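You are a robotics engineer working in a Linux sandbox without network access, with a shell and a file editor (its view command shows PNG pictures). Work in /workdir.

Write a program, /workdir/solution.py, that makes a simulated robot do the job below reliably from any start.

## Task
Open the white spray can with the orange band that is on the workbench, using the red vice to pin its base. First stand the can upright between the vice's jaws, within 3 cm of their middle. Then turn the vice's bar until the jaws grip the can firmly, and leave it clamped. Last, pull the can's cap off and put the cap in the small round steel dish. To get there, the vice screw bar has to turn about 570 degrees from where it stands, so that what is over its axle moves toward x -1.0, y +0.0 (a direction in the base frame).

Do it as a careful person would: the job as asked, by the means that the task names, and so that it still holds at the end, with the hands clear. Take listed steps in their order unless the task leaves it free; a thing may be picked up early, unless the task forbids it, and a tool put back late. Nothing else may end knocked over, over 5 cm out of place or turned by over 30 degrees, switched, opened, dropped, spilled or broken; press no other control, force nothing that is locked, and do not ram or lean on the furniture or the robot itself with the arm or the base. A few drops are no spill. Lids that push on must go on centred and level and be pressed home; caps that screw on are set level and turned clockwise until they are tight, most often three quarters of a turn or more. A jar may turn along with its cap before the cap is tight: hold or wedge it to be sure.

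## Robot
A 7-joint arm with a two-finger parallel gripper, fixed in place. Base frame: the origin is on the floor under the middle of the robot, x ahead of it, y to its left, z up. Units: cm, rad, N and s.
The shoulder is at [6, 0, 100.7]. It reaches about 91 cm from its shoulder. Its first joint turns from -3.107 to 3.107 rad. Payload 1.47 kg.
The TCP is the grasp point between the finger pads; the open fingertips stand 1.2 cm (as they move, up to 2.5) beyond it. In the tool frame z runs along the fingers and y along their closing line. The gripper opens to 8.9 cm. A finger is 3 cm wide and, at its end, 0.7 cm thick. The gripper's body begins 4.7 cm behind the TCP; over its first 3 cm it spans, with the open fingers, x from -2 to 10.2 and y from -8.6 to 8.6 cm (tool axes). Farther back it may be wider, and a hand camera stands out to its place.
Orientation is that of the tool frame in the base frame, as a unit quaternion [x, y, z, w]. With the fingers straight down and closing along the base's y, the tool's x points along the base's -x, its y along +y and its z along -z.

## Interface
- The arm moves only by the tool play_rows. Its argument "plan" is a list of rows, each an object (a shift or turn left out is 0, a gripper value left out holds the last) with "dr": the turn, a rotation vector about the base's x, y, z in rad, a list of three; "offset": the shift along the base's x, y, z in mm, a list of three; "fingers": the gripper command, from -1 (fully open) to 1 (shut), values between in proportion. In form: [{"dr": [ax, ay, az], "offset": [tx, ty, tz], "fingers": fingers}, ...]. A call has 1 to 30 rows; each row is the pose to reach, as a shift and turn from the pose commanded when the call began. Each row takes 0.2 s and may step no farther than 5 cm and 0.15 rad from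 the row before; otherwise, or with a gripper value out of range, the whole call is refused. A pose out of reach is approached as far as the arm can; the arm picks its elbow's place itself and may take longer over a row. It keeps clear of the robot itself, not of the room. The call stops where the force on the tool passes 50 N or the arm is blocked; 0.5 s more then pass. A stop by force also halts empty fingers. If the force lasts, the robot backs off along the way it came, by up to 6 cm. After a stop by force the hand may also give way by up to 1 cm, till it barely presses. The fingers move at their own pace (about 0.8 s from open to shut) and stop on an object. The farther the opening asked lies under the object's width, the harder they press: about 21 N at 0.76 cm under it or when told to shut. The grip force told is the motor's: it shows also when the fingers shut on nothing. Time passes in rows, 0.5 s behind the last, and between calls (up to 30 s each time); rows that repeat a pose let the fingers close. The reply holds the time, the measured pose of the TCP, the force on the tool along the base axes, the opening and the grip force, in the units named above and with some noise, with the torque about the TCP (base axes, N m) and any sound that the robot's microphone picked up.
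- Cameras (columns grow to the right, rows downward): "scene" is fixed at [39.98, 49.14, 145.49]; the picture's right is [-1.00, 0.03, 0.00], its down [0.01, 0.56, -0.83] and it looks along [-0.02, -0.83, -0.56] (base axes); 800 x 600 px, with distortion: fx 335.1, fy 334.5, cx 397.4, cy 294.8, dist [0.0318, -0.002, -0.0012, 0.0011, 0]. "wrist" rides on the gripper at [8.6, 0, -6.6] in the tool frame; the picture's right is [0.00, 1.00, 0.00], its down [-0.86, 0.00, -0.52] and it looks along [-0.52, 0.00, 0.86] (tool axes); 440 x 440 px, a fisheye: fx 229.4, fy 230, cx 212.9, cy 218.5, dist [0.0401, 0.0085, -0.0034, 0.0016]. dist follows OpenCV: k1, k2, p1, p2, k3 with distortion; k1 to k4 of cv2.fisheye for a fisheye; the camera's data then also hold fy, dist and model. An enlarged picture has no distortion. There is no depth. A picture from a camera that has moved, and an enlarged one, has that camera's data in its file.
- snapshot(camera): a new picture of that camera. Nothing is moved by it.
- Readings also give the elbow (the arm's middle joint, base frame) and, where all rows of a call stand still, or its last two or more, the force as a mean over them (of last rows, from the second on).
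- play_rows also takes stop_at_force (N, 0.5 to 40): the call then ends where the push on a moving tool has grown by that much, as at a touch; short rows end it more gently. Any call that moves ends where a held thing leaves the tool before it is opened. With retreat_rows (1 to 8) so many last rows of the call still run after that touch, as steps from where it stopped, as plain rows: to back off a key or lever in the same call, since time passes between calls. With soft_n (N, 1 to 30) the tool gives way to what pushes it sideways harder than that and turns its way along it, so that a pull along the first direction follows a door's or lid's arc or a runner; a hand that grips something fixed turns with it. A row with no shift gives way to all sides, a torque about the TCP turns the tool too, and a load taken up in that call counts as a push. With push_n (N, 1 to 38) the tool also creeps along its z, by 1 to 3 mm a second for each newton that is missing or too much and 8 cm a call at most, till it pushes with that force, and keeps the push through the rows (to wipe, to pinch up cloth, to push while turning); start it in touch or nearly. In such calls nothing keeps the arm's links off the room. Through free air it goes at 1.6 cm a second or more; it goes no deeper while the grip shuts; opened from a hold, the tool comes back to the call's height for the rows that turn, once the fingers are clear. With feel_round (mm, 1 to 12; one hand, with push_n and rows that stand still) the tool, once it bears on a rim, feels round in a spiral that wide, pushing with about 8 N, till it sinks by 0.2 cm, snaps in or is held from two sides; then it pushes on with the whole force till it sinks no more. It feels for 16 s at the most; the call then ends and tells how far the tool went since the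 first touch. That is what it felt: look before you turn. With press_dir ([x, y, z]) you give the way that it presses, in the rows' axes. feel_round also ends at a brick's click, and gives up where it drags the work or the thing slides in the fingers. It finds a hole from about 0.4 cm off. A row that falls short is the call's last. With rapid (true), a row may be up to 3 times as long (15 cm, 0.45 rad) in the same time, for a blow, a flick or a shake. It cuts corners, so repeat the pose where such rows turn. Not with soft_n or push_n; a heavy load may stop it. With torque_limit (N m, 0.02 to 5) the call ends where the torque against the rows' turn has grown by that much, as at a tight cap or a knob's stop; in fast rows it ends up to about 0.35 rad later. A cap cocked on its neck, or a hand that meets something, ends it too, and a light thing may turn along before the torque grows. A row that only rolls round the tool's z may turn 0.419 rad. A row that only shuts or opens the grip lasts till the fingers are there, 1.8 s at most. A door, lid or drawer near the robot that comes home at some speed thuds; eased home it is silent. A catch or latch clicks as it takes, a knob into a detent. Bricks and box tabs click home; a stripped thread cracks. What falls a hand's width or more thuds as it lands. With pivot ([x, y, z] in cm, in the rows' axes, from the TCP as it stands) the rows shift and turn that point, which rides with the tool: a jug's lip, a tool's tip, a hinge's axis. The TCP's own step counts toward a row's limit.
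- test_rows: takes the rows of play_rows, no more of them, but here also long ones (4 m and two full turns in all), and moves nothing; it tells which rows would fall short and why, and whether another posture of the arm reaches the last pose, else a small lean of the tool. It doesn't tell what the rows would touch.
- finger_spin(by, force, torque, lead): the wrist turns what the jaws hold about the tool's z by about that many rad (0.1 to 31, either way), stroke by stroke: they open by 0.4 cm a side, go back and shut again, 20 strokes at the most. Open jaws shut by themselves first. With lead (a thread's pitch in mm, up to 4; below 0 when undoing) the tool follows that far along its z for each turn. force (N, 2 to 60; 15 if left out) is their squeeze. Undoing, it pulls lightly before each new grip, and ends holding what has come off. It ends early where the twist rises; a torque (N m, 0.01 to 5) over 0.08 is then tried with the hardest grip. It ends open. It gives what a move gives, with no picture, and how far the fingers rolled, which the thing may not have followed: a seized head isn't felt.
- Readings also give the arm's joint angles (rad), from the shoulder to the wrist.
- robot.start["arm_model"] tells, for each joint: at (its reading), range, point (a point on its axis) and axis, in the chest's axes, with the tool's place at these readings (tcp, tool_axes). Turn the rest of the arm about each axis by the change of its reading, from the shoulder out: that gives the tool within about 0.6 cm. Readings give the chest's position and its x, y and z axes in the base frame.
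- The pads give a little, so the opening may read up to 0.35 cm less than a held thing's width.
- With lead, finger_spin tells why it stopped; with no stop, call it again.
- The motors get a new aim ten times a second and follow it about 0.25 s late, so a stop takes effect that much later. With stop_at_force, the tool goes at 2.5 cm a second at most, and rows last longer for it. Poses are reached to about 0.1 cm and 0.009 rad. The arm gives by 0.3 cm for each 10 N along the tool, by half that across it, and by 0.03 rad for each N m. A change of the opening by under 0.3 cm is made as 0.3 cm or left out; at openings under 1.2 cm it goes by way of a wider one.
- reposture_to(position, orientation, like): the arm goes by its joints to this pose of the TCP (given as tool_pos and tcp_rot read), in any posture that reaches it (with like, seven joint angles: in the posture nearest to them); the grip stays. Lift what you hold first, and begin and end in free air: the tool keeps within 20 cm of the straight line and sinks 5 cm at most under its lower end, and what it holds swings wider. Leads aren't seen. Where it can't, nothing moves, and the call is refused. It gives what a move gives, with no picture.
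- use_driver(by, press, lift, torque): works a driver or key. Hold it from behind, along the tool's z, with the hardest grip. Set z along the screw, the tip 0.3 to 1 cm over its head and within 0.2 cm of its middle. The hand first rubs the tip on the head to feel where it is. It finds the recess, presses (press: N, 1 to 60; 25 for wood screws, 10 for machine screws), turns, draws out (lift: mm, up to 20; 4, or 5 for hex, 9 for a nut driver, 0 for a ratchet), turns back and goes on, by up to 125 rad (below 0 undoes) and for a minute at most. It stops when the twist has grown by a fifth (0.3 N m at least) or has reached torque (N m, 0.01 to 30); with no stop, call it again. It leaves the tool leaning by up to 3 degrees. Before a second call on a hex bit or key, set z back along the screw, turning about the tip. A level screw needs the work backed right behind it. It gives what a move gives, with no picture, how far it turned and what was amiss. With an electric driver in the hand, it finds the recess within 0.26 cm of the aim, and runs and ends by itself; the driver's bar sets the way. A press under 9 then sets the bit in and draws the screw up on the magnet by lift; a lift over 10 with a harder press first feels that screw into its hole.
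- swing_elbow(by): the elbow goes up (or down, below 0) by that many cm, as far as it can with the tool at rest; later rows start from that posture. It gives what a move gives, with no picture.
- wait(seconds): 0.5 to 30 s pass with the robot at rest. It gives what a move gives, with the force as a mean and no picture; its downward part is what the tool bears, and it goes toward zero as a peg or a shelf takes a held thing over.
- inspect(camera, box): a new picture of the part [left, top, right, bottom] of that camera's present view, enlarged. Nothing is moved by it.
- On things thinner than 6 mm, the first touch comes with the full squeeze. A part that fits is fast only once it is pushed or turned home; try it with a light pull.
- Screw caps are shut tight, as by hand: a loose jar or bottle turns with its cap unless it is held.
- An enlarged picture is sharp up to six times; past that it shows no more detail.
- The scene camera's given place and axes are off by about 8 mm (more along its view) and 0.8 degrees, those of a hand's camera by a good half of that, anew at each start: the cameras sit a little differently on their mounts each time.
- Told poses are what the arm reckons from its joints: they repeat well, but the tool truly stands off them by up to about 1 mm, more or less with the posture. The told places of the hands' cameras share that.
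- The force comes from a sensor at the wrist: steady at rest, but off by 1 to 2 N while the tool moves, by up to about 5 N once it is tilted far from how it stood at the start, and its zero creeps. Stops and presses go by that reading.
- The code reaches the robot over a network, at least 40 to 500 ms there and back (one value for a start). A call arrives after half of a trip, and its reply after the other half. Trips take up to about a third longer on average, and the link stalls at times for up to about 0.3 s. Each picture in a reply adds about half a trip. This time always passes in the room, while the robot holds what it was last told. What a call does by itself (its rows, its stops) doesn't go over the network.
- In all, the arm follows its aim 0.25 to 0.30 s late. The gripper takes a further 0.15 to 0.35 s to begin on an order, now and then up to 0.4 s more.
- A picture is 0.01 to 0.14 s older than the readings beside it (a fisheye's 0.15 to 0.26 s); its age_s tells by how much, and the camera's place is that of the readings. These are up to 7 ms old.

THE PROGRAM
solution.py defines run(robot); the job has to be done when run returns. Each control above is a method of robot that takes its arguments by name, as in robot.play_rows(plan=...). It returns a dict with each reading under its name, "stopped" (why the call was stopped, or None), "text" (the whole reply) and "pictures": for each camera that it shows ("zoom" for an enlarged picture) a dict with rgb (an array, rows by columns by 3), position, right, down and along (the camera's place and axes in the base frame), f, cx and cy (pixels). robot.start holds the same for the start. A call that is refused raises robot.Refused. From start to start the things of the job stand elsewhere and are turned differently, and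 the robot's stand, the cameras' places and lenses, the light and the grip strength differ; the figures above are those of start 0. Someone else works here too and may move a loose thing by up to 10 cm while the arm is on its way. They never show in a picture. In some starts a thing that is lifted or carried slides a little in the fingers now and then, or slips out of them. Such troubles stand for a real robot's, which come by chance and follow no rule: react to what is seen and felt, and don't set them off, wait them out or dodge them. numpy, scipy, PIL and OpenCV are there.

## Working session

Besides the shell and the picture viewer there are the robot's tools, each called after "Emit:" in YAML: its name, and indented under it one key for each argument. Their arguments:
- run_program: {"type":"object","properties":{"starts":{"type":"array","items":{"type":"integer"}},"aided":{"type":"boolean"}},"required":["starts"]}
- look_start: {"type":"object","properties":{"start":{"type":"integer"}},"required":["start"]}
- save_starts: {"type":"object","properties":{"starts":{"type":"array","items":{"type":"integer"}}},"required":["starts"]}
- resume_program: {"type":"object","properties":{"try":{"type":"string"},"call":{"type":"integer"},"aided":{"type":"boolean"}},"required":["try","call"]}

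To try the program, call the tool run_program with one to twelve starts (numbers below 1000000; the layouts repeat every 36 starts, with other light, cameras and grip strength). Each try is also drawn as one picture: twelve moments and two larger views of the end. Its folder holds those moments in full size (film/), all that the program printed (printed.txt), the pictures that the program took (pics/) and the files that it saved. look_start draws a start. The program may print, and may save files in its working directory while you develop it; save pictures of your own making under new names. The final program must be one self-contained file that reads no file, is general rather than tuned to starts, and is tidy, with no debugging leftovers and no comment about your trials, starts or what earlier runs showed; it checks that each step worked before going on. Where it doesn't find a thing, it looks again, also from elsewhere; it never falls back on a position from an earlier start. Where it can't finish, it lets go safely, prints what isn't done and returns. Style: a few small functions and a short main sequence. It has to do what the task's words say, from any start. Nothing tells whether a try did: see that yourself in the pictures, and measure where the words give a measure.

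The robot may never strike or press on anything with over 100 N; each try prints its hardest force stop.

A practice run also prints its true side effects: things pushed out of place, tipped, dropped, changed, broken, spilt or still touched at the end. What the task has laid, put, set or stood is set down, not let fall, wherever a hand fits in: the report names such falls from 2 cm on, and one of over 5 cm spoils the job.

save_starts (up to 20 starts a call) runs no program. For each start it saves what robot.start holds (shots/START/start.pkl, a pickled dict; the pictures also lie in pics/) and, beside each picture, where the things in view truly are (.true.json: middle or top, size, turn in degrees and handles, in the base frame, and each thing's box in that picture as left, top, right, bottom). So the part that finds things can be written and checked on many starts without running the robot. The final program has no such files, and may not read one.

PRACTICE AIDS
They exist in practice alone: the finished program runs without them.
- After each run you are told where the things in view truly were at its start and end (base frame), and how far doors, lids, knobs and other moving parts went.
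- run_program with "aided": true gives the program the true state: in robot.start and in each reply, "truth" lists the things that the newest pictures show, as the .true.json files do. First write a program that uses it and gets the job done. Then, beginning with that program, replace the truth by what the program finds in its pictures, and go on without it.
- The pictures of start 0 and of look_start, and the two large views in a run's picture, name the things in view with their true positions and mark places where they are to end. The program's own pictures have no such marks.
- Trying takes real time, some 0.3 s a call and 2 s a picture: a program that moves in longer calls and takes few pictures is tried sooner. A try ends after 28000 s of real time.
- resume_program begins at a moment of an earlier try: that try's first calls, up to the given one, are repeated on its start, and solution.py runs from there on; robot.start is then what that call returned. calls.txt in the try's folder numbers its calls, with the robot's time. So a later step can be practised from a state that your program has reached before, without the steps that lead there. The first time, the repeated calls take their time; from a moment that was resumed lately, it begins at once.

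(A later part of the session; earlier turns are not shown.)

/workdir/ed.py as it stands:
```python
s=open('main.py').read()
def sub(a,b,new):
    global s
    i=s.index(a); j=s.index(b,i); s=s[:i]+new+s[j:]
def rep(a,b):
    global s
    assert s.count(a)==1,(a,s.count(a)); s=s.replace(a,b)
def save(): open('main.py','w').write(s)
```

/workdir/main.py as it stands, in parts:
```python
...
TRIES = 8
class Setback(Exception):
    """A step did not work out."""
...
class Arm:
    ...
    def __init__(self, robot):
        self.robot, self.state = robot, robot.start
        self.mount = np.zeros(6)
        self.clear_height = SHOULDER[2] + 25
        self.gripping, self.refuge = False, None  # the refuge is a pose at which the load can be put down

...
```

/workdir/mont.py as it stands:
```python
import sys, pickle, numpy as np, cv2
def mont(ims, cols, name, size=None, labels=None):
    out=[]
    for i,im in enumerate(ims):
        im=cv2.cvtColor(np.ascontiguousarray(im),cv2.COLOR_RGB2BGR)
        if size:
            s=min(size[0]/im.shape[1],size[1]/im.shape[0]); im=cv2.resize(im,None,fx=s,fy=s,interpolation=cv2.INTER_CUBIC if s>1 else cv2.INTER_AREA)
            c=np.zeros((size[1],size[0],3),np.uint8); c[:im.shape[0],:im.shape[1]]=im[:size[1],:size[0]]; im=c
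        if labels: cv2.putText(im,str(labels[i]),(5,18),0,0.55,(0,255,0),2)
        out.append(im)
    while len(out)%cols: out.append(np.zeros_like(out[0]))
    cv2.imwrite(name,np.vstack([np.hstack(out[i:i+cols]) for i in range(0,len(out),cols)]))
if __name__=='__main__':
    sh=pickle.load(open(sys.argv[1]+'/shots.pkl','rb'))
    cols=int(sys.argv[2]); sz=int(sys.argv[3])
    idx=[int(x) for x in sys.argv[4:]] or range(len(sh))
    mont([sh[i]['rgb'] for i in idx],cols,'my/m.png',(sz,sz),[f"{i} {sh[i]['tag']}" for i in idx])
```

```bash
cd /workdir && (python3 -m pyflakes main.py 2>&1 | head); python3 - <<'EOF'
import ast,re
s=open('/workdir/main.py').read(); t=ast.parse(s)
names=[]
for n in ast.walk(t):
    if isinstance(n,(ast.FunctionDef,ast.ClassDef)): names.append(n.name)
for n in t.body:
    if isinstance(n,ast.Assign):
        for x in ast.walk(n.targets[0]):
            if isinstance(x,ast.Name): names.append(x.id)
    if isinstance(n,(ast.Import,ast.ImportFrom)): names+= [a.asname or a.name for a in n.names]
print('once:',[n for n in names if len(re.findall(r'\b'+n+r'\b',s))<2])
print('long:',[(i+1,len(l)) for i,l in enumerate(s.split('\n')) if len(l)>120])
print(sorted([(n.end_lineno-n.lineno+1,n.name) for n in ast.walk(t) if isinstance(n,ast.FunctionDef)])[-6:])
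EOF
sed -n '345,430p;620,705p' main.py
```

```text
python3.13: No module named pyflakes
once: ['run']
long: []
[(12, 'stand_can'), (16, 'fit'), (17, 'clamp_can'), (17, 'spot'), (18, 'carry_to_dish'), (19, 'right_can')]
        return self.look()

    def look_from_both_sides(self, place):
        return [self.look_down(place, aside) for aside in (-12, 12)]

    def look_at(self, place, away, rotation):
        self.move(place - rotation.apply(CAMERA + away * CAMERA_VIEW), rotation)
        return self.look()


def clearances(points, boxes):
    """How far the points stay outside each of the boxes."""
    return [np.maximum(low - points, points - high).max(1).min() for low, high in boxes]


def stance(place, tilt, boxes, swing=0, play=1.4):
    """An orientation for the hand at a place, turned off the given swing only as far as the boxes call for."""
    def cost(turn):
        corners = place + hand(bearing(place) + swing + turn, tilt).apply(GRIPPER_CORNERS)
        return abs(turn) - 2 * np.minimum(clearances(corners, boxes), 1.5).sum()

    return hand(bearing(place) + swing + min(np.linspace(-play, play, 15), key=cost), tilt)


def hold_at(place, rotation):
    """The position of the tool at which a place is well inside the pads, and clear of the gripper's body."""
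    return place - rotation.apply(0.7 * Z)


def grasp(arm, place):
    """Feel the way down to a place in the can or cap, take hold of it and pull it straight up."""
    position = hold_at(place, arm.rotation)
    require(not arm.move(position, stop_at_force=5), 'the fingers met something on the way down')
    arm.refuge = position, arm.rotation
    arm.fingers(1)
    require(arm.holding and abs(arm.state['grip_width'] - 2 * CAN_RADIUS) < 0.45, 'the fingers missed their hold')
    width = arm.state['grip_width']
    require(not arm.move(position + 4 * Z, step=0.4, stop_at_force=40), 'what is held does not come free')
    require(arm.state['grip_width'] > width - 0.25, 'the load hangs by its edge')


def pick(arm, top, rotation, depth):
    """Take hold `depth` under the top of the cap, after a last look at it, and lift. Return the weight."""
    arm.move(arm.above(top), rotation)
    arm.move(hold_at(top, rotation) + 4 * Z)
    seen = spot([arm.look()], [CAP], top, 1, rise=0.5)
    require(seen, 'what was to be picked up is no longer there')
    arm.move(hold_at(seen[0].place, rotation) + 3 * Z)
    unloaded = arm.rest(1)['wrist_force'][2]
    grasp(arm, seen[0].place - depth * Z)
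    return unloaded - arm.state['wrist_force'][2]


def pick_lying(arm, place, axis):
    """Take hold of a lying can or cap at a place on its axis, with the hand leaning outward if that is far off."""
    outward = axis * np.copysign(1, axis @ level(bearing(place)))
    lean = np.interp(distance(place), [62, 78], [0, 0.5]) * level(bearing(place) - np.pi / 2)
    rotation = Rotation.from_rotvec(lean) * hand(np.arctan2(outward[1], outward[0]), 0)
    arm.move(arm.above(place), rotation)
    arm.move(place - rotation.apply(8 * Z))
    grasp(arm, place)


def touch_down(arm, position):
    """Lower the load until it bears on something. Return how far over the given position the tool is then."""
    require(arm.move(position - 1.2 * Z, step=0.3, stop_at_force=3.5), 'the load finds nothing to stand on')
    return arm.position[2] - position[2]


def release(arm):
    """Open the fingers a little, draw them off upward, and open them fully."""
    arm.fingers(-0.75 if arm.holding else -1)
    lift = np.clip(arm.clear_height - arm.position[2], 0, 12)
    arm.glide(lift * Z, np.zeros(3), lift)
    arm.fingers(-1)
    arm.move(arm.above(arm.position), hand(arm.rotation.as_euler('ZYX')[0], CAP_TILT))


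def let_go(arm):
    """Put what is held down at the last safe place that it has passed, and get the open hand clear."""
    arm.rest(1)
    if arm.holding:
        position, rotation = arm.refuge
        height = max(arm.position[2], position[2] + 4) + 2.5
        with suppress(Setback):
            arm.move(np.r_[arm.position[:2], height])
    wrist = arm.wrist
    try:
        arm.roll(-np.pi / 2, 0.4)
        tighten(arm, hub)
    finally:
        arm.move(before_hub)
        arm.roll(wrist - arm.wrist, 0.4)
        arm.move(*overhead)
        arm.unfold()
    require(check_vice(arm, vice) > 0.5, 'the jaws have not closed on the can')


def take_cap(arm, vice, dish, cap):
    """Pull the cap off the can or, if it is not seen there, pick it up from wherever it stands or lies."""
    bench = vice[2] - SLIDE_HEIGHT
    cap = cap or find(arm, [CAP], bench + CAP_HEIGHT + SLIDE_HEIGHT / 2, rise=SLIDE_HEIGHT / 2)
    if cap:
        rotation = stance(cap.place, CAP_TILT, [*(vice + VICE_BOXES), dish + DISH_BOX])
        require(pick(arm, cap.place, rotation, CAP_GRIP) < HEAVY, 'the can came along with the cap')
    else:
        cap = find(arm, LYING_CAPS, bench + CAN_RADIUS)
        require(cap, 'the cap is not to be seen')
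        pick_lying(arm, cap.place - CAP_HEIGHT / 2 * cap.shape.axis, cap.shape.axis)


def carry_to_dish(arm, vice, dish):
    """Bring the cap down beside the vice and on over the dish, even if that has been moved. Return the dish's place."""
    for _ in range(3):
        hover, rotation = dish + (CAP_HEIGHT + 2.5) * Z, stance(dish + CAP_IN_DISH, CAP_TILT, vice + VICE_BOXES)
        if min(clearances(np.linspace(arm.position, hover), vice + VICE_BOXES)) < 9:
            back = (vice - dish) * [1, 1, 0]
            beside_vice = hover + max(0, np.linalg.norm(back) - 24) * unit(back)
            arm.move(arm.above(arm.position))
            arm.move(arm.above(beside_vice), rotation)
            arm.move(beside_vice)
        arm.move(hover, rotation)
        seen = spot([arm.look()], [DISH], dish, 0.5, least=0.3)
        if seen and np.linalg.norm(seen[0].place - dish) < 0.7:
            arm.move(hold_at(seen[0].place + (CAP_HEIGHT + 1.4) * Z, rotation))
            return seen[0].place
        arm.move(arm.above(dish))
        dish = find_dish(arm, vice)
    raise Setback('the dish is not under the cap')


def move_cap(arm, vice):
    """Pull the cap off and put it in the dish."""
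    dish = find_dish(arm, vice)
    on_can = spot([arm.look_down(vice)], [CAP], vice + (CAN_HEIGHT + 0.5) * Z, 2, rise=1)
    if not on_can and holds_cap(arm, dish):
        return
    take_cap(arm, vice, dish, on_can[0] if on_can else None)
    dish = carry_to_dish(arm, vice, dish)
    seated = hold_at(dish + CAP_IN_DISH - CAP_GRIP * Z, arm.rotation)
    require(touch_down(arm, seated) < 2.2, 'the cap does not come to rest in the dish')
    release(arm)
    require(holds_cap(arm, dish), 'the cap is not in the dish')


def persist(step, arm, *known):
    """Do a step, beginning it afresh after each setback."""
    for attempt in range(TRIES):
        try:
            if attempt:
                let_go(arm)
            return step(arm, *known)
        except (Setback, arm.robot.Refused) as trouble:
            print(f'{step.__name__}: {trouble}')
    raise Setback(f'gave up after {TRIES} attempts')


def run(robot):
    arm, steps = Arm(robot), [stand_can, clamp_can, move_cap]
    try:
        vice = persist(find_vice, arm)
        while steps:
            persist(steps[0], arm, vice)
            steps.pop(0)
        print('Done: the can is clamped in the vice and its cap is in the dish.')
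    except Setback:
        with suppress(Setback, robot.Refused):
            let_go(arm)
        print('Not done:', *(step.__doc__ for step in steps))
```

```bash
cd /workdir && grep -n "refuge" main.py && cat > e5.py <<'EOF'
from ed import *
rep("Put what is held down at the last safe place that it has passed, and get the open hand clear.", "Put what is held back where it was taken from, and get the open hand clear.")
rep("self.gripping, self.refuge = False, None  # the refuge is a pose at which the load can be put down", "self.gripping, self.grasp_pose = False, None")
rep("arm.refuge = position", "arm.grasp_pose = position")
rep("= arm.refuge", "= arm.grasp_pose")
rep("    raise Setback(f'gave up after {TRIES} attempts')", "    raise Setback(f'{step.__name__} failed {TRIES} times.')")
rep("    except Setback:\n        with suppress", "    except Setback as trouble:\n        with suppress")
rep("print('Not done:', *", "print(trouble, 'Not done:', *")
save()
EOF
python3 e5.py && cp main.py solution.py && cp main.py main_v6.py && python3 -c "import solution" && md5sum solution.py && grep -n "truth\|open(\|pickle" solution.py
```

```text
273:        self.gripping, self.refuge = False, None  # the refuge is a pose at which the load can be put down
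378:    arm.refuge = position, arm.rotation
427:        position, rotation = arm.refuge
339fb78da14471c7dd7863fc3fe9f49a  solution.py
```

Emit:
run_program:
  starts: [132,133,134,135,136,137,138,139,140,141,142,143]

```text
start 132: the program ran to its end; ended at 259 s after 142 calls; force stops 0; side effects: none; picture: runs/026_start132/film.png
truly, at the start (base frame, cm): brake cleaner can middle [45.6, -39.7, 96.1], turned -1.0 degrees; vice jaw middle [47.0, 2.2, 95.0], slid to 7.2 (shut 0.0, open 8.0); vice screw bar middle [47.0, 9.7, 92.6], turned to 4320.0 degrees (shut 0.0, open 200.0); sample dish middle [31.0, -46.0, 89.1], turned 38.0 degrees; lid middle [45.6, -39.7, 103.3], turned -1.0 degrees
truly, at the end (base frame, cm): brake cleaner can middle [46.9, -1.7, 102.3], turned 45.0 degrees; vice jaw middle [47.0, 1.3, 95.0], slid to 6.26 (shut 0.0, open 8.0); vice screw bar middle [47.0, 8.8, 92.6], turned to 3754.0 degrees (shut 0.0, open 200.0); sample dish middle [31.0, -46.0, 89.1], turned 38.0 degrees; lid middle [31.0, -46.1, 90.7], turned -14.0 degrees; bottom left small parts cabinet drawer middle [-10.4, -76.0, 132.9], slid to 0.0 (shut 0.0, open 12.5)
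truly, parts that move: vice jaw slides from 0 (shut) to 80 (open) mm: 72 at the start, 62.6 to 72 on the way, 62.6 at the end; vice screw bar turns from 0 (shut) to 200 (open) degrees: 4320 at the start, 3754 to 4320 on the way, 3754 at the end; keys drawer slides from 0 (shut) to 408 (open) mm: 0 at the start, 0 to 0 on the way, 0 at the end; springs drawer slides from 0 (shut) to 408 (open) mm: 0 at the start, 0 to 0 on the way, 0 at the end; bottom left small parts cabinet drawer slides from 0 (shut) to 125 (open) mm: 0 at the start, 0 to 0 on the way, 0 at the end
Done: the can is clamped in the vice and its cap is in the dish.

start 133: the program ran to its end; ended at 644 s after 394 calls; force stops 0; side effects: lubricant can/cap on the floor; lab dish was pushed out of place; lab dish was dropped, not set down; picture: runs/026_start133/film.png
truly, at the start (base frame, cm): brake cleaner can middle [52.0, -38.0, 96.1], turned 0.0 degrees; vice jaw middle [52.0, -2.8, 95.0], slid to 7.2 (shut 0.0, open 8.0); vice screw bar middle [52.0, 4.7, 92.6], turned to 4320.0 degrees (shut 0.0, open 200.0); sample dish middle [34.8, -43.4, 89.1], turned -58.0 degrees; lid middle [52.0, -38.0, 103.3], turned 0.0 degrees
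truly, at the end (base frame, cm): brake cleaner can middle [51.9, -6.7, 102.3], turned 27.0 degrees; vice jaw middle [52.0, -3.7, 95.0], slid to 6.26 (shut 0.0, open 8.0); vice screw bar middle [52.0, 3.8, 92.6], turned to 3753.8 degrees (shut 0.0, open 200.0); sample dish middle [20.7, -19.7, 1.1], turned -5.0 degrees
truly, parts that move: vice jaw slides from 0 (shut) to 80 (open) mm: 72 at the start, 62.6 to 72 on the way, 62.6 at the end; vice screw bar turns from 0 (shut) to 200 (open) degrees: 4320 at the start, 3753.8 to 4320 on the way, 3753.8 at the end; keys drawer slides from 0 (shut) to 408 (open) mm: 0 at the start, 0 to 0 on the way, 0 at the end; springs drawer slides from 0 (shut) to 408 (open) mm: 0 at the start, 0 to 0 on the way, 0 at the end
move_cap: the cap is not in the dish
move_cap: the dish is not to be seen
move_cap: the dish is not to be seen
move_cap: the dish is not to be seen
move_cap: the dish is not to be seen
move_cap: the dish is not to be seen
move_cap: the dish is not to be seen
move_cap: the dish is not to be seen
move_cap failed 8 times. Not done: Pull the cap off and put it in the dish.

start 134: the program ran to its end; ended at 285 s after 143 calls; force stops 0; side effects: none; picture: runs/026_start134/film.png
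truly, at the start (base frame, cm): brake cleaner can middle [52.0, -43.0, 96.1], turned 0.0 degrees; vice jaw middle [52.0, -7.8, 95.0], slid to 7.2 (shut 0.0, open 8.0); vice screw bar middle [52.0, -0.3, 92.6], turned to 4320.0 degrees (shut 0.0, open 200.0); sample dish middle [38.5, -59.8, 89.1], turned 16.0 degrees
truly, at the end (base frame, cm): brake cleaner can middle [51.9, -11.7, 102.3], turned 27.0 degrees; vice jaw middle [52.0, -8.7, 95.0], slid to 6.26 (shut 0.0, open 8.0); vice screw bar middle [52.0, -1.2, 92.6], turned to 3753.2 degrees (shut 0.0, open 200.0); sample dish middle [38.5, -59.9, 89.1], turned 16.0 degrees; lid middle [38.6, -59.8, 90.7], turned -20.0 degrees; bottom left small parts cabinet drawer middle [-5.4, -86.0, 132.9], slid to 0.0 (shut 0.0, open 12.5)
truly, parts that move: vice jaw slides from 0 (shut) to 80 (open) mm: 72 at the start, 62.6 to 72 on the way, 62.6 at the end; vice screw bar turns from 0 (shut) to 200 (open) degrees: 4320 at the start, 3753.2 to 4320 on the way, 3753.2 at the end; keys drawer slides from 0 (shut) to 408 (open) mm: 0 at the start, 0 to 0 on the way, 0 at the end; springs drawer slides from 0 (shut) to 408 (open) mm: 0 at the start, 0 to 0 on the way, 0 at the end; bottom left small parts cabinet drawer slides from 0 (shut) to 125 (open) mm: 0 at the start, 0 to 0 on the way, 0 at the end
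Done: the can is clamped in the vice and its cap is in the dish.

start 135: the program ran to its end; ended at 267 s after 154 calls; force stops 0; side effects: none; picture: runs/026_start135/film.png
truly, at the start (base frame, cm): brake cleaner can middle [50.6, -36.7, 96.1], turned 90.0 degrees; vice jaw middle [52.0, -2.8, 95.0], slid to 7.2 (shut 0.0, open 8.0); vice screw bar middle [52.0, 4.7, 92.6], turned to 4320.0 degrees (shut 0.0, open 200.0); sample dish middle [44.5, -51.0, 89.1], turned -56.0 degrees; lid middle [50.6, -36.7, 103.3], turned 90.0 degrees
truly, at the end (base frame, cm): brake cleaner can middle [52.0, -6.7, 102.3], turned 117.0 degrees; vice jaw middle [52.0, -3.7, 95.0], slid to 6.26 (shut 0.0, open 8.0); vice screw bar middle [52.0, 3.8, 92.6], turned to 3754.0 degrees (shut 0.0, open 200.0); sample dish middle [44.5, -51.0, 89.1], turned -56.0 degrees; lid middle [44.6, -51.1, 90.7], turned 72.0 degrees
truly, parts that move: vice jaw slides from 0 (shut) to 80 (open) mm: 72 at the start, 62.6 to 72 on the way, 62.6 at the end; vice screw bar turns from 0 (shut) to 200 (open) degrees: 4320 at the start, 3754 to 4320 on the way, 3754 at the end; keys drawer slides from 0 (shut) to 408 (open) mm: 0 at the start, 0 to 0 on the way, 0 at the end; springs drawer slides from 0 (shut) to 408 (open) mm: 0 at the start, 0 to 0 on the way, 0 at the end
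Done: the can is clamped in the vice and its cap is in the dish.

start 136: the program ran to its end; ended at 316 s after 178 calls; force stops 0; side effects: none; picture: runs/026_start136/film.png
truly, at the start (base frame, cm): brake cleaner can middle [47.0, -33.0, 96.1], turned 0.0 degrees; vice jaw middle [47.0, 2.2, 95.0], slid to 7.2 (shut 0.0, open 8.0); vice screw bar middle [47.0, 9.7, 92.6], turned to 4320.0 degrees (shut 0.0, open 200.0); sample dish middle [31.9, -38.5, 89.1], turned 44.0 degrees; lid middle [47.0, -33.0, 103.3], turned 0.0 degrees
truly, at the end (base frame, cm): brake cleaner can middle [47.0, -1.7, 102.3], turned 45.0 degrees; vice jaw middle [47.0, 1.3, 95.0], slid to 6.26 (shut 0.0, open 8.0); vice screw bar middle [47.0, 8.8, 92.6], turned to 3754.3 degrees (shut 0.0, open 200.0); sample dish middle [32.0, -38.6, 89.1], turned 44.0 degrees; lid middle [32.1, -38.8, 90.7], turned -1.0 degrees
truly, parts that move: vice jaw slides from 0 (shut) to 80 (open) mm: 72 at the start, 62.6 to 72 on the way, 62.6 at the end; vice screw bar turns from 0 (shut) to 200 (open) degrees: 4320 at the start, 3754.2 to 4320 on the way, 3754.3 at the end; keys drawer slides from 0 (shut) to 408 (open) mm: 0 at the start, 0 to 0 on the way, 0 at the end; springs drawer slides from 0 (shut) to 408 (open) mm: 0 at the start, 0 to 0 on the way, 0 at the end
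stand_can: the can has slid far down in the fingers
Done: the can is clamped in the vice and its cap is in the dish.

start 137: the program ran to its end; ended at 261 s after 154 calls; force stops 0; side effects: none; picture: runs/026_start137/film.png
truly, at the start (base frame, cm): brake cleaner can middle [52.0, -38.0, 96.1], turned 0.0 degrees; vice jaw middle [52.0, -2.8, 95.0], slid to 7.2 (shut 0.0, open 8.0); vice screw bar middle [52.0, 4.7, 92.6], turned to 4320.0 degrees (shut 0.0, open 200.0); sample dish middle [43.5, -49.9, 89.1], turned -147.0 degrees; lid middle [52.0, -38.0, 103.3], turned 0.0 degrees
truly, at the end (base frame, cm): brake cleaner can middle [52.0, -6.7, 102.3], turned 27.0 degrees; vice jaw middle [52.0, -3.7, 95.0], slid to 6.26 (shut 0.0, open 8.0); vice screw bar middle [52.0, 3.8, 92.6], turned to 3753.7 degrees (shut 0.0, open 200.0); sample dish middle [43.5, -49.9, 89.1], turned -147.0 degrees; lid middle [43.6, -50.0, 90.7], turned -18.0 degrees
truly, parts that move: vice jaw slides from 0 (shut) to 80 (open) mm: 72 at the start, 62.6 to 72 on the way, 62.6 at the end; vice screw bar turns from 0 (shut) to 200 (open) degrees: 4320 at the start, 3753.7 to 4320 on the way, 3753.7 at the end; keys drawer slides from 0 (shut) to 408 (open) mm: 0 at the start, 0 to 0 on the way, 0 at the end; springs drawer slides from 0 (shut) to 408 (open) mm: 0 at the start, 0 to 0 on the way, 0 at the end
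Done: the can is clamped in the vice and its cap is in the dish.

start 138: the program ran to its end; ended at 328 s after 145 calls; force stops 0; side effects: none; picture: runs/026_start138/film.png
truly, at the start (base frame, cm): brake cleaner can middle [55.4, -45.7, 96.1], turned -91.0 degrees; vice jaw middle [57.0, -7.8, 95.0], slid to 7.2 (shut 0.0, open 8.0); vice screw bar middle [57.0, -0.3, 92.6], turned to 4320.0 degrees (shut 0.0, open 200.0); sample dish middle [41.1, -33.3, 89.1], turned -74.0 degrees
truly, at the end (base frame, cm): brake cleaner can middle [56.9, -11.7, 102.3], turned -63.0 degrees; vice jaw middle [57.0, -8.7, 95.0], slid to 6.26 (shut 0.0, open 8.0); vice screw bar middle [57.0, -1.2, 92.6], turned to 3753.7 degrees (shut 0.0, open 200.0); sample dish middle [41.1, -33.3, 89.1], turned -74.0 degrees; lid middle [41.2, -33.4, 90.7], turned -94.0 degrees
truly, parts that move: vice jaw slides from 0 (shut) to 80 (open) mm: 72 at the start, 62.6 to 72 on the way, 62.6 at the end; vice screw bar turns from 0 (shut) to 200 (open) degrees: 4320 at the start, 3753.7 to 4320 on the way, 3753.7 at the end; keys drawer slides from 0 (shut) to 408 (open) mm: 0 at the start, 0 to 0 on the way, 0 at the end; springs drawer slides from 0 (shut) to 408 (open) mm: 0 at the start, 0 to 0 on the way, 0 at the end
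Done: the can is clamped in the vice and its cap is in the dish.

start 139: the program ran to its end; ended at 270 s after 154 calls; force stops 0; side effects: none; picture: runs/026_start139/film.png
truly, at the start (base frame, cm): brake cleaner can middle [52.0, -38.0, 96.1], turned 0.0 degrees; vice jaw middle [52.0, -2.8, 95.0], slid to 7.2 (shut 0.0, open 8.0); vice screw bar middle [52.0, 4.7, 92.6], turned to 4320.0 degrees (shut 0.0, open 200.0); sample dish middle [35.6, -36.6, 89.1], turned 145.0 degrees; lid middle [52.0, -38.0, 103.3], turned 0.0 degrees
truly, at the end (base frame, cm): brake cleaner can middle [52.0, -6.7, 102.3], turned 27.0 degrees; vice jaw middle [52.0, -3.7, 95.0], slid to 6.26 (shut 0.0, open 8.0); vice screw bar middle [52.0, 3.8, 92.6], turned to 3753.5 degrees (shut 0.0, open 200.0); sample dish middle [35.6, -36.6, 89.1], turned 145.0 degrees; lid middle [35.7, -36.7, 90.7], turned -16.0 degrees
truly, parts that move: vice jaw slides from 0 (shut) to 80 (open) mm: 72 at the start, 62.6 to 72 on the way, 62.6 at the end; vice screw bar turns from 0 (shut) to 200 (open) degrees: 4320 at the start, 3753.5 to 4320 on the way, 3753.5 at the end; keys drawer slides from 0 (shut) to 408 (open) mm: 0 at the start, 0 to 0 on the way, 0 at the end; springs drawer slides from 0 (shut) to 408 (open) mm: 0 at the start, 0 to 0 on the way, 0 at the end
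Done: the can is clamped in the vice and its cap is in the dish.

start 140: the program ran to its end; ended at 264 s after 154 calls; force stops 0; side effects: none; picture: runs/026_start140/film.png
truly, at the start (base frame, cm): brake cleaner can middle [52.0, -38.0, 96.1], turned 0.0 degrees; vice jaw middle [52.0, -2.8, 95.0], slid to 7.2 (shut 0.0, open 8.0); vice screw bar middle [52.0, 4.7, 92.6], turned to 4320.0 degrees (shut 0.0, open 200.0); sample dish middle [37.9, -55.7, 89.1], turned -157.0 degrees
truly, at the end (base frame, cm): brake cleaner can middle [51.9, -6.7, 102.3], turned 27.0 degrees; vice jaw middle [52.0, -3.7, 95.0], slid to 6.26 (shut 0.0, open 8.0); vice screw bar middle [52.0, 3.8, 92.6], turned to 3753.6 degrees (shut 0.0, open 200.0); sample dish middle [37.9, -55.8, 89.1], turned -157.0 degrees; lid middle [37.9, -55.7, 90.7], turned -25.0 degrees; bottom left small parts cabinet drawer middle [-5.4, -81.0, 132.9], slid to 0.0 (shut 0.0, open 12.5); third left small parts cabinet drawer middle [-5.4, -81.0, 140.2], slid to 0.0 (shut 0.0, open 12.5)
truly, parts that move: vice jaw slides from 0 (shut) to 80 (open) mm: 72 at the start, 62.6 to 72 on the way, 62.6 at the end; vice screw bar turns from 0 (shut) to 200 (open) degrees: 4320 at the start, 3753.6 to 4320 on the way, 3753.6 at the end; keys drawer slides from 0 (shut) to 408 (open) mm: 0 at the start, 0 to 0 on the way, 0 at the end; springs drawer slides from 0 (shut) to 408 (open) mm: 0 at the start, 0 to 0 on the way, 0 at the end; bottom left small parts cabinet drawer slides from 0 (shut) to 125 (open) mm: 0 at the start, 0 to 0 on the way, 0 at the end; third left small parts cabinet drawer slides from 0 (shut) to 125 (open) mm: 0 at the start, 0 to 0 on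 the way, 0 at the end
Done: the can is clamped in the vice and its cap is in the dish.

start 141: the program ran to its end; ended at 377 s after 180 calls; force stops 0; side effects: none; picture: runs/026_start141/film.png
truly, at the start (base frame, cm): brake cleaner can middle [57.0, -38.0, 96.1], turned 0.0 degrees; vice jaw middle [57.0, -2.8, 95.0], slid to 7.2 (shut 0.0, open 8.0); vice screw bar middle [57.0, 4.7, 92.6], turned to 4320.0 degrees (shut 0.0, open 200.0); sample dish middle [38.6, -21.5, 89.1], turned 85.0 degrees
truly, at the end (base frame, cm): brake cleaner can middle [57.1, -6.7, 102.3], turned 27.0 degrees; vice jaw middle [57.0, -3.7, 95.0], slid to 6.26 (shut 0.0, open 8.0); vice screw bar middle [57.0, 3.8, 92.6], turned to 3753.3 degrees (shut 0.0, open 200.0); sample dish middle [38.6, -21.5, 89.1], turned 85.0 degrees; lid middle [38.7, -21.6, 90.7], turned 1.0 degrees
truly, parts that move: vice jaw slides from 0 (shut) to 80 (open) mm: 72 at the start, 62.6 to 72 on the way, 62.6 at the end; vice screw bar turns from 0 (shut) to 200 (open) degrees: 4320 at the start, 3753.3 to 4320 on the way, 3753.3 at the end; keys drawer slides from 0 (shut) to 408 (open) mm: 0 at the start, 0 to 0 on the way, 0 at the end; springs drawer slides from 0 (shut) to 408 (open) mm: 0 at the start, 0 to 0 on the way, 0 at the end
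stand_can: the can catches on something
Done: the can is clamped in the vice and its cap is in the dish.

start 142: the program ran to its end; ended at 277 s after 155 calls; force stops 0; side effects: none; picture: runs/026_start142/film.png
truly, at the start (base frame, cm): brake cleaner can middle [52.0, -38.0, 96.1], turned 0.0 degrees; vice jaw middle [52.0, -2.8, 95.0], slid to 7.2 (shut 0.0, open 8.0); vice screw bar middle [52.0, 4.7, 92.6], turned to 4320.0 degrees (shut 0.0, open 200.0); sample dish middle [36.4, -41.3, 89.1], turned -96.0 degrees; lid middle [52.0, -38.0, 103.3], turned 0.0 degrees
truly, at the end (base frame, cm): brake cleaner can middle [52.1, -6.7, 102.3], turned 27.0 degrees; vice jaw middle [52.0, -3.7, 95.0], slid to 6.26 (shut 0.0, open 8.0); vice screw bar middle [52.0, 3.8, 92.6], turned to 3753.5 degrees (shut 0.0, open 200.0); sample dish middle [36.4, -41.3, 89.1], turned -96.0 degrees; lid middle [36.5, -41.3, 90.7], turned -18.0 degrees
truly, parts that move: vice jaw slides from 0 (shut) to 80 (open) mm: 72 at the start, 62.6 to 72 on the way, 62.6 at the end; vice screw bar turns from 0 (shut) to 200 (open) degrees: 4320 at the start, 3753.5 to 4320 on the way, 3753.5 at the end; keys drawer slides from 0 (shut) to 408 (open) mm: 0 at the start, 0 to 0 on the way, 0 at the end; springs drawer slides from 0 (shut) to 408 (open) mm: 0 at the start, 0 to 0 on the way, 0 at the end
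Done: the can is clamped in the vice and its cap is in the dish.

start 143: the program ran to its end; ended at 475 s after 212 calls; force stops 0; side effects: none; picture: runs/026_start143/film.png
truly, at the start (base frame, cm): brake cleaner can middle [50.6, -37.3, 96.1], turned 89.0 degrees; vice jaw middle [52.0, 2.2, 95.0], slid to 7.2 (shut 0.0, open 8.0); vice screw bar middle [52.0, 9.7, 92.6], turned to 4320.0 degrees (shut 0.0, open 200.0); sample dish middle [38.9, -38.2, 89.1], turned -28.0 degrees
truly, at the end (base frame, cm): brake cleaner can middle [51.9, -1.7, 102.3], turned 135.0 degrees; vice jaw middle [52.0, 1.3, 95.0], slid to 6.26 (shut 0.0, open 8.0); vice screw bar middle [52.0, 8.8, 92.6], turned to 3753.8 degrees (shut 0.0, open 200.0); sample dish middle [38.9, -38.2, 89.1], turned -28.0 degrees; lid middle [39.0, -38.3, 90.7], turned 88.0 degrees
truly, parts that move: vice jaw slides from 0 (shut) to 80 (open) mm: 72 at the start, 62.6 to 72 on the way, 62.6 at the end; vice screw bar turns from 0 (shut) to 200 (open) degrees: 4320 at the start, 3753.8 to 4320 on the way, 3753.8 at the end; keys drawer slides from 0 (shut) to 408 (open) mm: 0 at the start, 0 to 0 on the way, 0 at the end; springs drawer slides from 0 (shut) to 408 (open) mm: 0 at the start, 0 to 0 on the way, 0 at the end
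stand_can: the can does not go between the jaws
Done: the can is clamped in the vice and its cap is in the dish.
```

```bash
cd /workdir && ls runs/026_start133/pics | head -60 | tr '\n' ' '; sed -n 128,165p runs/026_start133/calls.txt | tr '\n' ';'; cat runs/026_start133/pics/$(ls runs/026_start133/pics | grep json | sed -n 25p)
```

```text
000_scene.json 000_scene.png 000_wrist.json 000_wrist.png 005_wrist.json 005_wrist.png 009_wrist.json 009_wrist.png 013_wrist.json 013_wrist.png 016_wrist.json 016_wrist.png 020_wrist.json 020_wrist.png 026_wrist.json 026_wrist.png 030_wrist.json 030_wrist.png 034_wrist.json 034_wrist.png 039_wrist.json 039_wrist.png 048_wrist.json 048_wrist.png 052_wrist.json 052_wrist.png 056_wrist.json 056_wrist.png 060_wrist.json 060_wrist.png 073_wrist.json 073_wrist.png 076_wrist.json 076_wrist.png 141_wrist.json 141_wrist.png 145_wrist.json 145_wrist.png 148_wrist.json 148_wrist.png 151_wrist.json 151_wrist.png 155_wrist.json 155_wrist.png 159_wrist.json 159_wrist.png 172_wrist.json 172_wrist.png 182_wrist.json 182_wrist.png 185_wrist.json 185_wrist.png 194_wrist.json 194_wrist.png 197_wrist.json 197_wrist.png 200_wrist.json 200_wrist.png 204_wrist.json 204_wrist.png 128 239.0 s wait;129 239.3 s snapshot;130 240.4 s play_rows;131 242.1 s wait;132 244.5 s play_rows;133 246.8 s play_rows;134 249.6 s play_rows;135 250.9 s play_rows;136 254.9 s play_rows;137 258.8 s play_rows;138 262.0 s play_rows;139 263.2 s wait;140 263.4 s snapshot;141 264.6 s play_rows;142 268.8 s play_rows;143 270.4 s play_rows;144 273.5 s play_rows;145 275.1 s play_rows;146 277.0 s play_rows;147 278.8 s play_rows;148 280.0 s wait;149 280.2 s snapshot;150 282.7 s play_rows;151 283.9 s wait;152 284.1 s snapshot;153 286.0 s wait;154 287.0 s play_rows;155 287.9 s play_rows;156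 288.9 s play_rows;157 289.9 s play_rows;158 292.6 s play_rows;159 293.9 s wait;160 294.1 s snapshot;161 297.2 s play_rows;162 298.4 s wait;163 298.6 s snapshot;164 303.2 s play_rows;165 304.5 s wait;{"position": [44.78, -36.92, 128.41], "right": [-0.8328, -0.5535, -0.0052], "down": [-0.5443, 0.8172, 0.19], "along": [-0.101, 0.1611, -0.9818], "f": 229.4, "cx": 212.9, "cy": 218.5, "fy": 230.0, "dist": [0.0401, 0.0085, -0.0034, 0.0016], "model": "fisheye", "age_s": 0.212}
```

View /workdir/runs/026_start133/film.png

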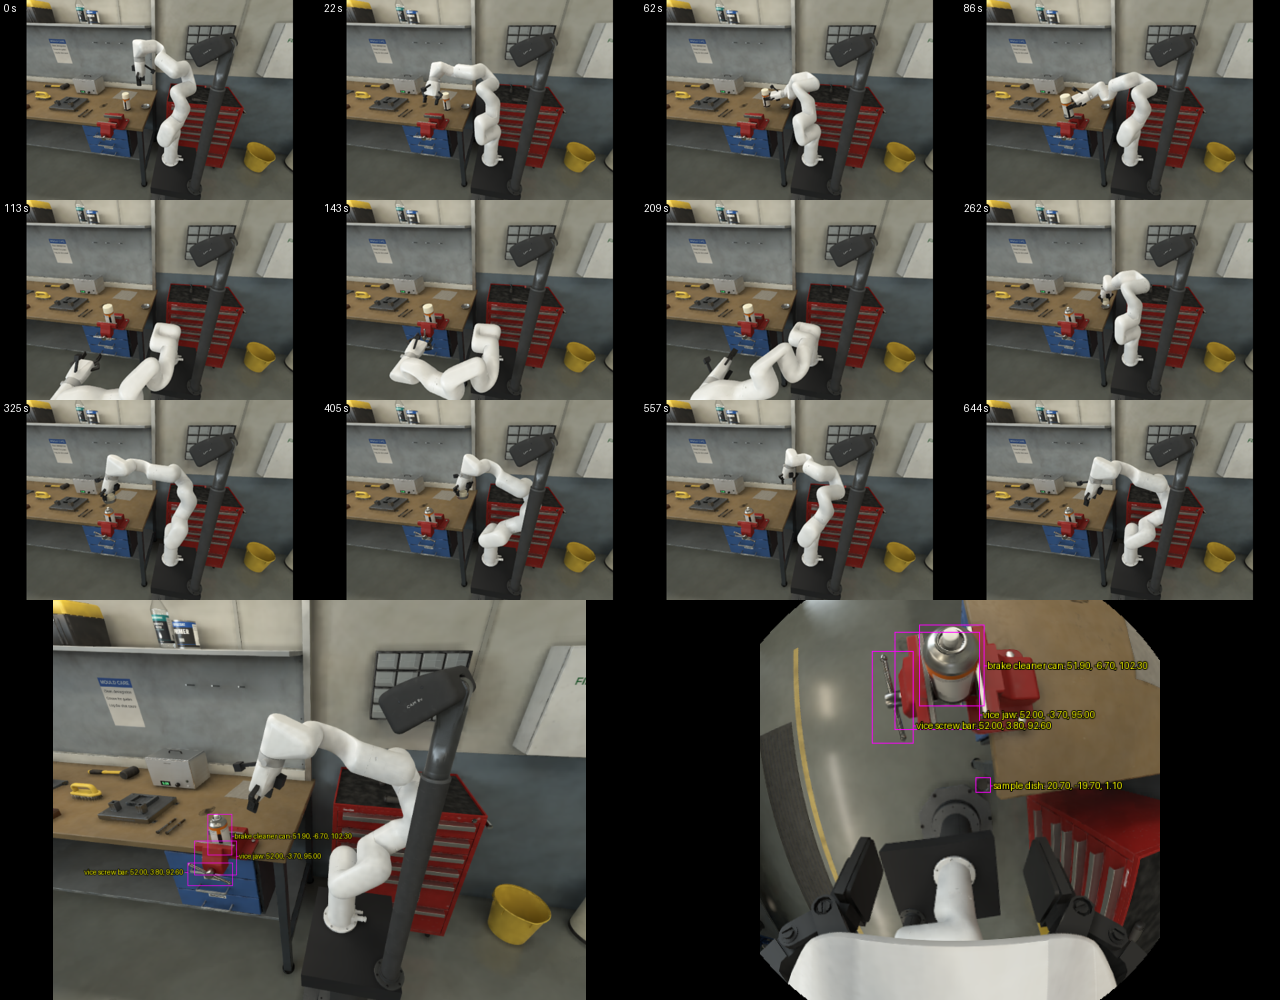

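```bash
cd /workdir && python3 - <<'EOF'
from mont import mont
from PIL import Image
import numpy as np,json
n=[159,172,182,185,194,200]
mont([np.array(Image.open(f'runs/026_start133/pics/{i}_wrist.png').convert('RGB')) for i in n],3,'my/m.png',(440,440),n)
for i in n: print(i,json.load(open(f'runs/026_start133/pics/{i}_wrist.json'))['position'])
EOF
```

```text
159 [57.46, -7.35, 125.73]
172 [38.04, -48.36, 106.63]
182 [44.78, -36.92, 128.41]
185 [24.97, -50.02, 128.55]
194 [47.25, -28.24, 128.59]
200 [34.15, -19.2, 128.48]
```

View /workdir/my/m.png

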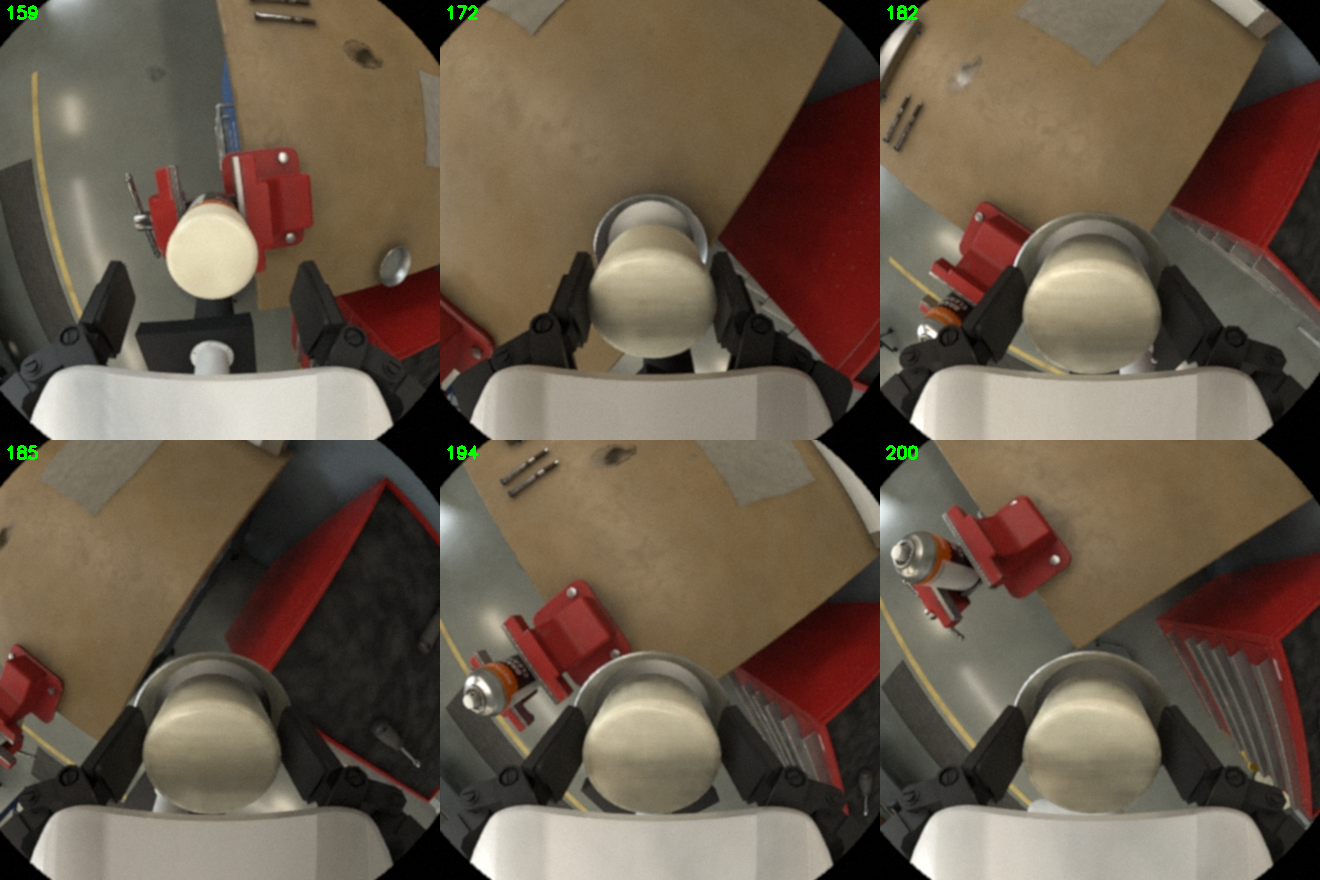

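```bash
cd /workdir && cat > solution.py <<'EOF'
def run(robot):
    s = robot.start
    print('touch-down', s['tool_pos'], s['grip_width'], s['wrist_force'], s['stopped'])
    for i in range(7):
        s = robot.play_rows(plan=[{'fingers': -0.75}])
        print('open', s['tool_pos'], s['grip_width'], s['grip_force'], s['wrist_force'])
        s = robot.play_rows(plan=[{'fingers': -0.53}])
        print('   ajar', s['grip_width'], s['grip_force'])
        s = robot.play_rows(plan=[{'offset': [0, 0, 1]}])
EOF
```

```text
(no output)
```

Emit:
resume_program:
  try: "026_start133"
  call: 142
  aided: true

```text
start 133: the program ran to its end; ended at 295 s after 21 calls; force stops 0; side effects: none; picture: runs/027_start133/film.png
truly, at the start (base frame, cm): brake cleaner can middle [52.0, -38.0, 96.1], turned 0.0 degrees; vice jaw middle [52.0, -2.8, 95.0], slid to 7.2 (shut 0.0, open 8.0); vice screw bar middle [52.0, 4.7, 92.6], turned to 4320.0 degrees (shut 0.0, open 200.0); sample dish middle [34.8, -43.4, 89.1], turned -58.0 degrees; lid middle [52.0, -38.0, 103.3], turned 0.0 degrees
truly, at the end (base frame, cm): brake cleaner can middle [51.9, -6.7, 102.3], turned 27.0 degrees; vice jaw middle [52.0, -3.7, 95.0], slid to 6.26 (shut 0.0, open 8.0); vice screw bar middle [52.0, 3.8, 92.6], turned to 3753.8 degrees (shut 0.0, open 200.0); sample dish middle [34.5, -43.0, 89.1], turned -58.0 degrees; lid middle [34.4, -42.9, 90.7], turned -23.0 degrees; keys drawer middle [65.0, -34.4, 75.2], slid to 0.0 (shut 0.0, open 40.8); workshop rag middle [64.8, -66.2, 88.1], its own corners [[77.0, -55.9, 88.1], [55.3, -53.9, 88.1], [53.1, -75.8, 88.2], [74.8, -77.9, 88.2]], 100% lying open; springs drawer middle [65.0, -34.4, 63.6],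 slid to 0.0 (shut 0.0, open 40.8)
truly, parts that move: vice jaw slides from 0 (shut) to 80 (open) mm: 72 at the start, 62.6 to 72 on the way, 62.6 at the end; vice screw bar turns from 0 (shut) to 200 (open) degrees: 4320 at the start, 3753.8 to 4320 on the way, 3753.8 at the end; keys drawer slides from 0 (shut) to 408 (open) mm: 0 at the start, 0 to 0 on the way, 0 at the end; springs drawer slides from 0 (shut) to 408 (open) mm: 0 at the start, 0 to 0 on the way, 0 at the end
touch-down [34.75, -43.3, 92.37] 6.47 [-0.4, -0.9, 1.3] stopped in row 18: the force on the tool changed by as much as was asked; the commanded pose now lies on the row's line, as far along as the tool got
open [34.75, -43.29, 92.35] 7.84 0.1 [-0.6, -0.6, 0.3]
   ajar 6.8 0.0
open [34.76, -43.3, 92.44] 7.84 0.1 [-0.6, -0.8, 0.5]
   ajar 6.75 0.0
open [34.77, -43.31, 92.59] 7.76 0.2 [-0.7, -0.5, 1.2]
   ajar 6.75 0.0
open [34.78, -43.32, 92.7] 7.76 0.0 [-0.7, -0.6, 0.7]
   ajar 6.75 0.1
open [34.76, -43.32, 92.83] 7.76 0.2 [-0.8, -0.5, 0.9]
   ajar 6.75 0.1
open [34.77, -43.3, 92.91] 7.76 0.2 [-1.1, -0.7, 0.9]
   ajar 6.75 0.1
open [34.76, -43.31, 93.02] 7.76 0.0 [-0.9, -0.9, 0.7]
   ajar 6.75 0.0
```

```bash
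cd /workdir && cp main.py solution.py
```

```text
(no output)
```

```bash
cd /workdir && cat > solution.py <<'EOF'
def run(robot):
    z0 = robot.start['tool_pos'][2]
    s = robot.start
    for i in range(6):
        s = robot.play_rows(plan=[{'fingers': -0.75}]); z = s['tool_pos'][2]
        robot.wait(seconds=0.5); robot.snapshot(camera='wrist')
        s = robot.play_rows(plan=[{'offset': [0, 0, 5 * k]} for k in (1, 2, 3)])
        t = robot.snapshot(camera='wrist')['truth']
        print('opened at', z, [(x['name'], x['centre']) for x in t if x['name'] in ('lid', 'sample dish')])
        lifted = any(x['name'] == 'sample dish' and x['centre'][2] > 89.4 for x in t) or any(x['name'] == 'lid' and x['centre'][2] > 91 for x in t)
        if not lifted: s = robot.play_rows(plan=[{'fingers': -0.53}])
        d = 10 * (z0 + 0.1 * (i + 1) - s['tool_pos'][2])
        s = robot.play_rows(plan=[{'offset': [0, 0, d * k / 4]} for k in (1, 2, 3, 4)])
        if lifted: s = robot.play_rows(plan=[{'fingers': -0.53}])
EOF
```

```text
(no output)
```

Emit:
resume_program:
  try: "026_start133"
  call: 142
  aided: true

```text
start 133: the program ran to its end; ended at 315 s after 42 calls; force stops 0; side effects: none; picture: runs/028_start133/film.png
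truly, at the start (base frame, cm): brake cleaner can middle [52.0, -38.0, 96.1], turned 0.0 degrees; vice jaw middle [52.0, -2.8, 95.0], slid to 7.2 (shut 0.0, open 8.0); vice screw bar middle [52.0, 4.7, 92.6], turned to 4320.0 degrees (shut 0.0, open 200.0); sample dish middle [34.8, -43.4, 89.1], turned -58.0 degrees; lid middle [52.0, -38.0, 103.3], turned 0.0 degrees
truly, at the end (base frame, cm): brake cleaner can middle [51.9, -6.7, 102.3], turned 27.0 degrees; vice jaw middle [52.0, -3.7, 95.0], slid to 6.26 (shut 0.0, open 8.0); vice screw bar middle [52.0, 3.8, 92.6], turned to 3753.8 degrees (shut 0.0, open 200.0); sample dish middle [34.5, -43.0, 89.1], turned -59.0 degrees; lid middle [34.4, -42.7, 90.7], turned -25.0 degrees; keys drawer middle [65.0, -34.4, 75.2], slid to 0.0 (shut 0.0, open 40.8); workshop rag middle [64.8, -66.2, 88.1], its own corners [[77.0, -55.9, 88.1], [55.3, -53.9, 88.1], [53.1, -75.8, 88.2], [74.8, -77.9, 88.2]], 100% lying open; springs drawer middle [65.0, -34.4, 63.6], slid to 0.0 (shut 0.0, open 40.8)
truly, parts that move: vice jaw slides from 0 (shut) to 80 (open) mm: 72 at the start, 62.6 to 72 on the way, 62.6 at the end; vice screw bar turns from 0 (shut) to 200 (open) degrees: 4320 at the start, 3753.8 to 4320 on the way, 3753.8 at the end; keys drawer slides from 0 (shut) to 408 (open) mm: 0 at the start, 0 to 0 on the way, 0 at the end; springs drawer slides from 0 (shut) to 408 (open) mm: 0 at the start, 0 to 0 on the way, 0 at the end
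opened at 92.35 [('sample dish', [34.6, -43.1, 91.0]), ('lid', [34.4, -42.9, 92.5])]
opened at 92.43 [('sample dish', [34.6, -42.9, 89.1]), ('lid', [34.4, -42.7, 90.7])]
opened at 92.57 [('sample dish', [34.5, -43.0, 89.1]), ('lid', [34.4, -42.7, 90.7])]
opened at 92.69 [('sample dish', [34.5, -43.0, 89.1]), ('lid', [34.4, -42.7, 90.7])]
opened at 92.75 [('sample dish', [34.5, -43.0, 89.1]), ('lid', [34.4, -42.7, 90.7])]
opened at 92.86 [('sample dish', [34.5, -43.0, 89.1]), ('lid', [34.4, -42.7, 90.7])]
```

```bash
cd /workdir && cp main.py solution.py
```

```text
(no output)
```

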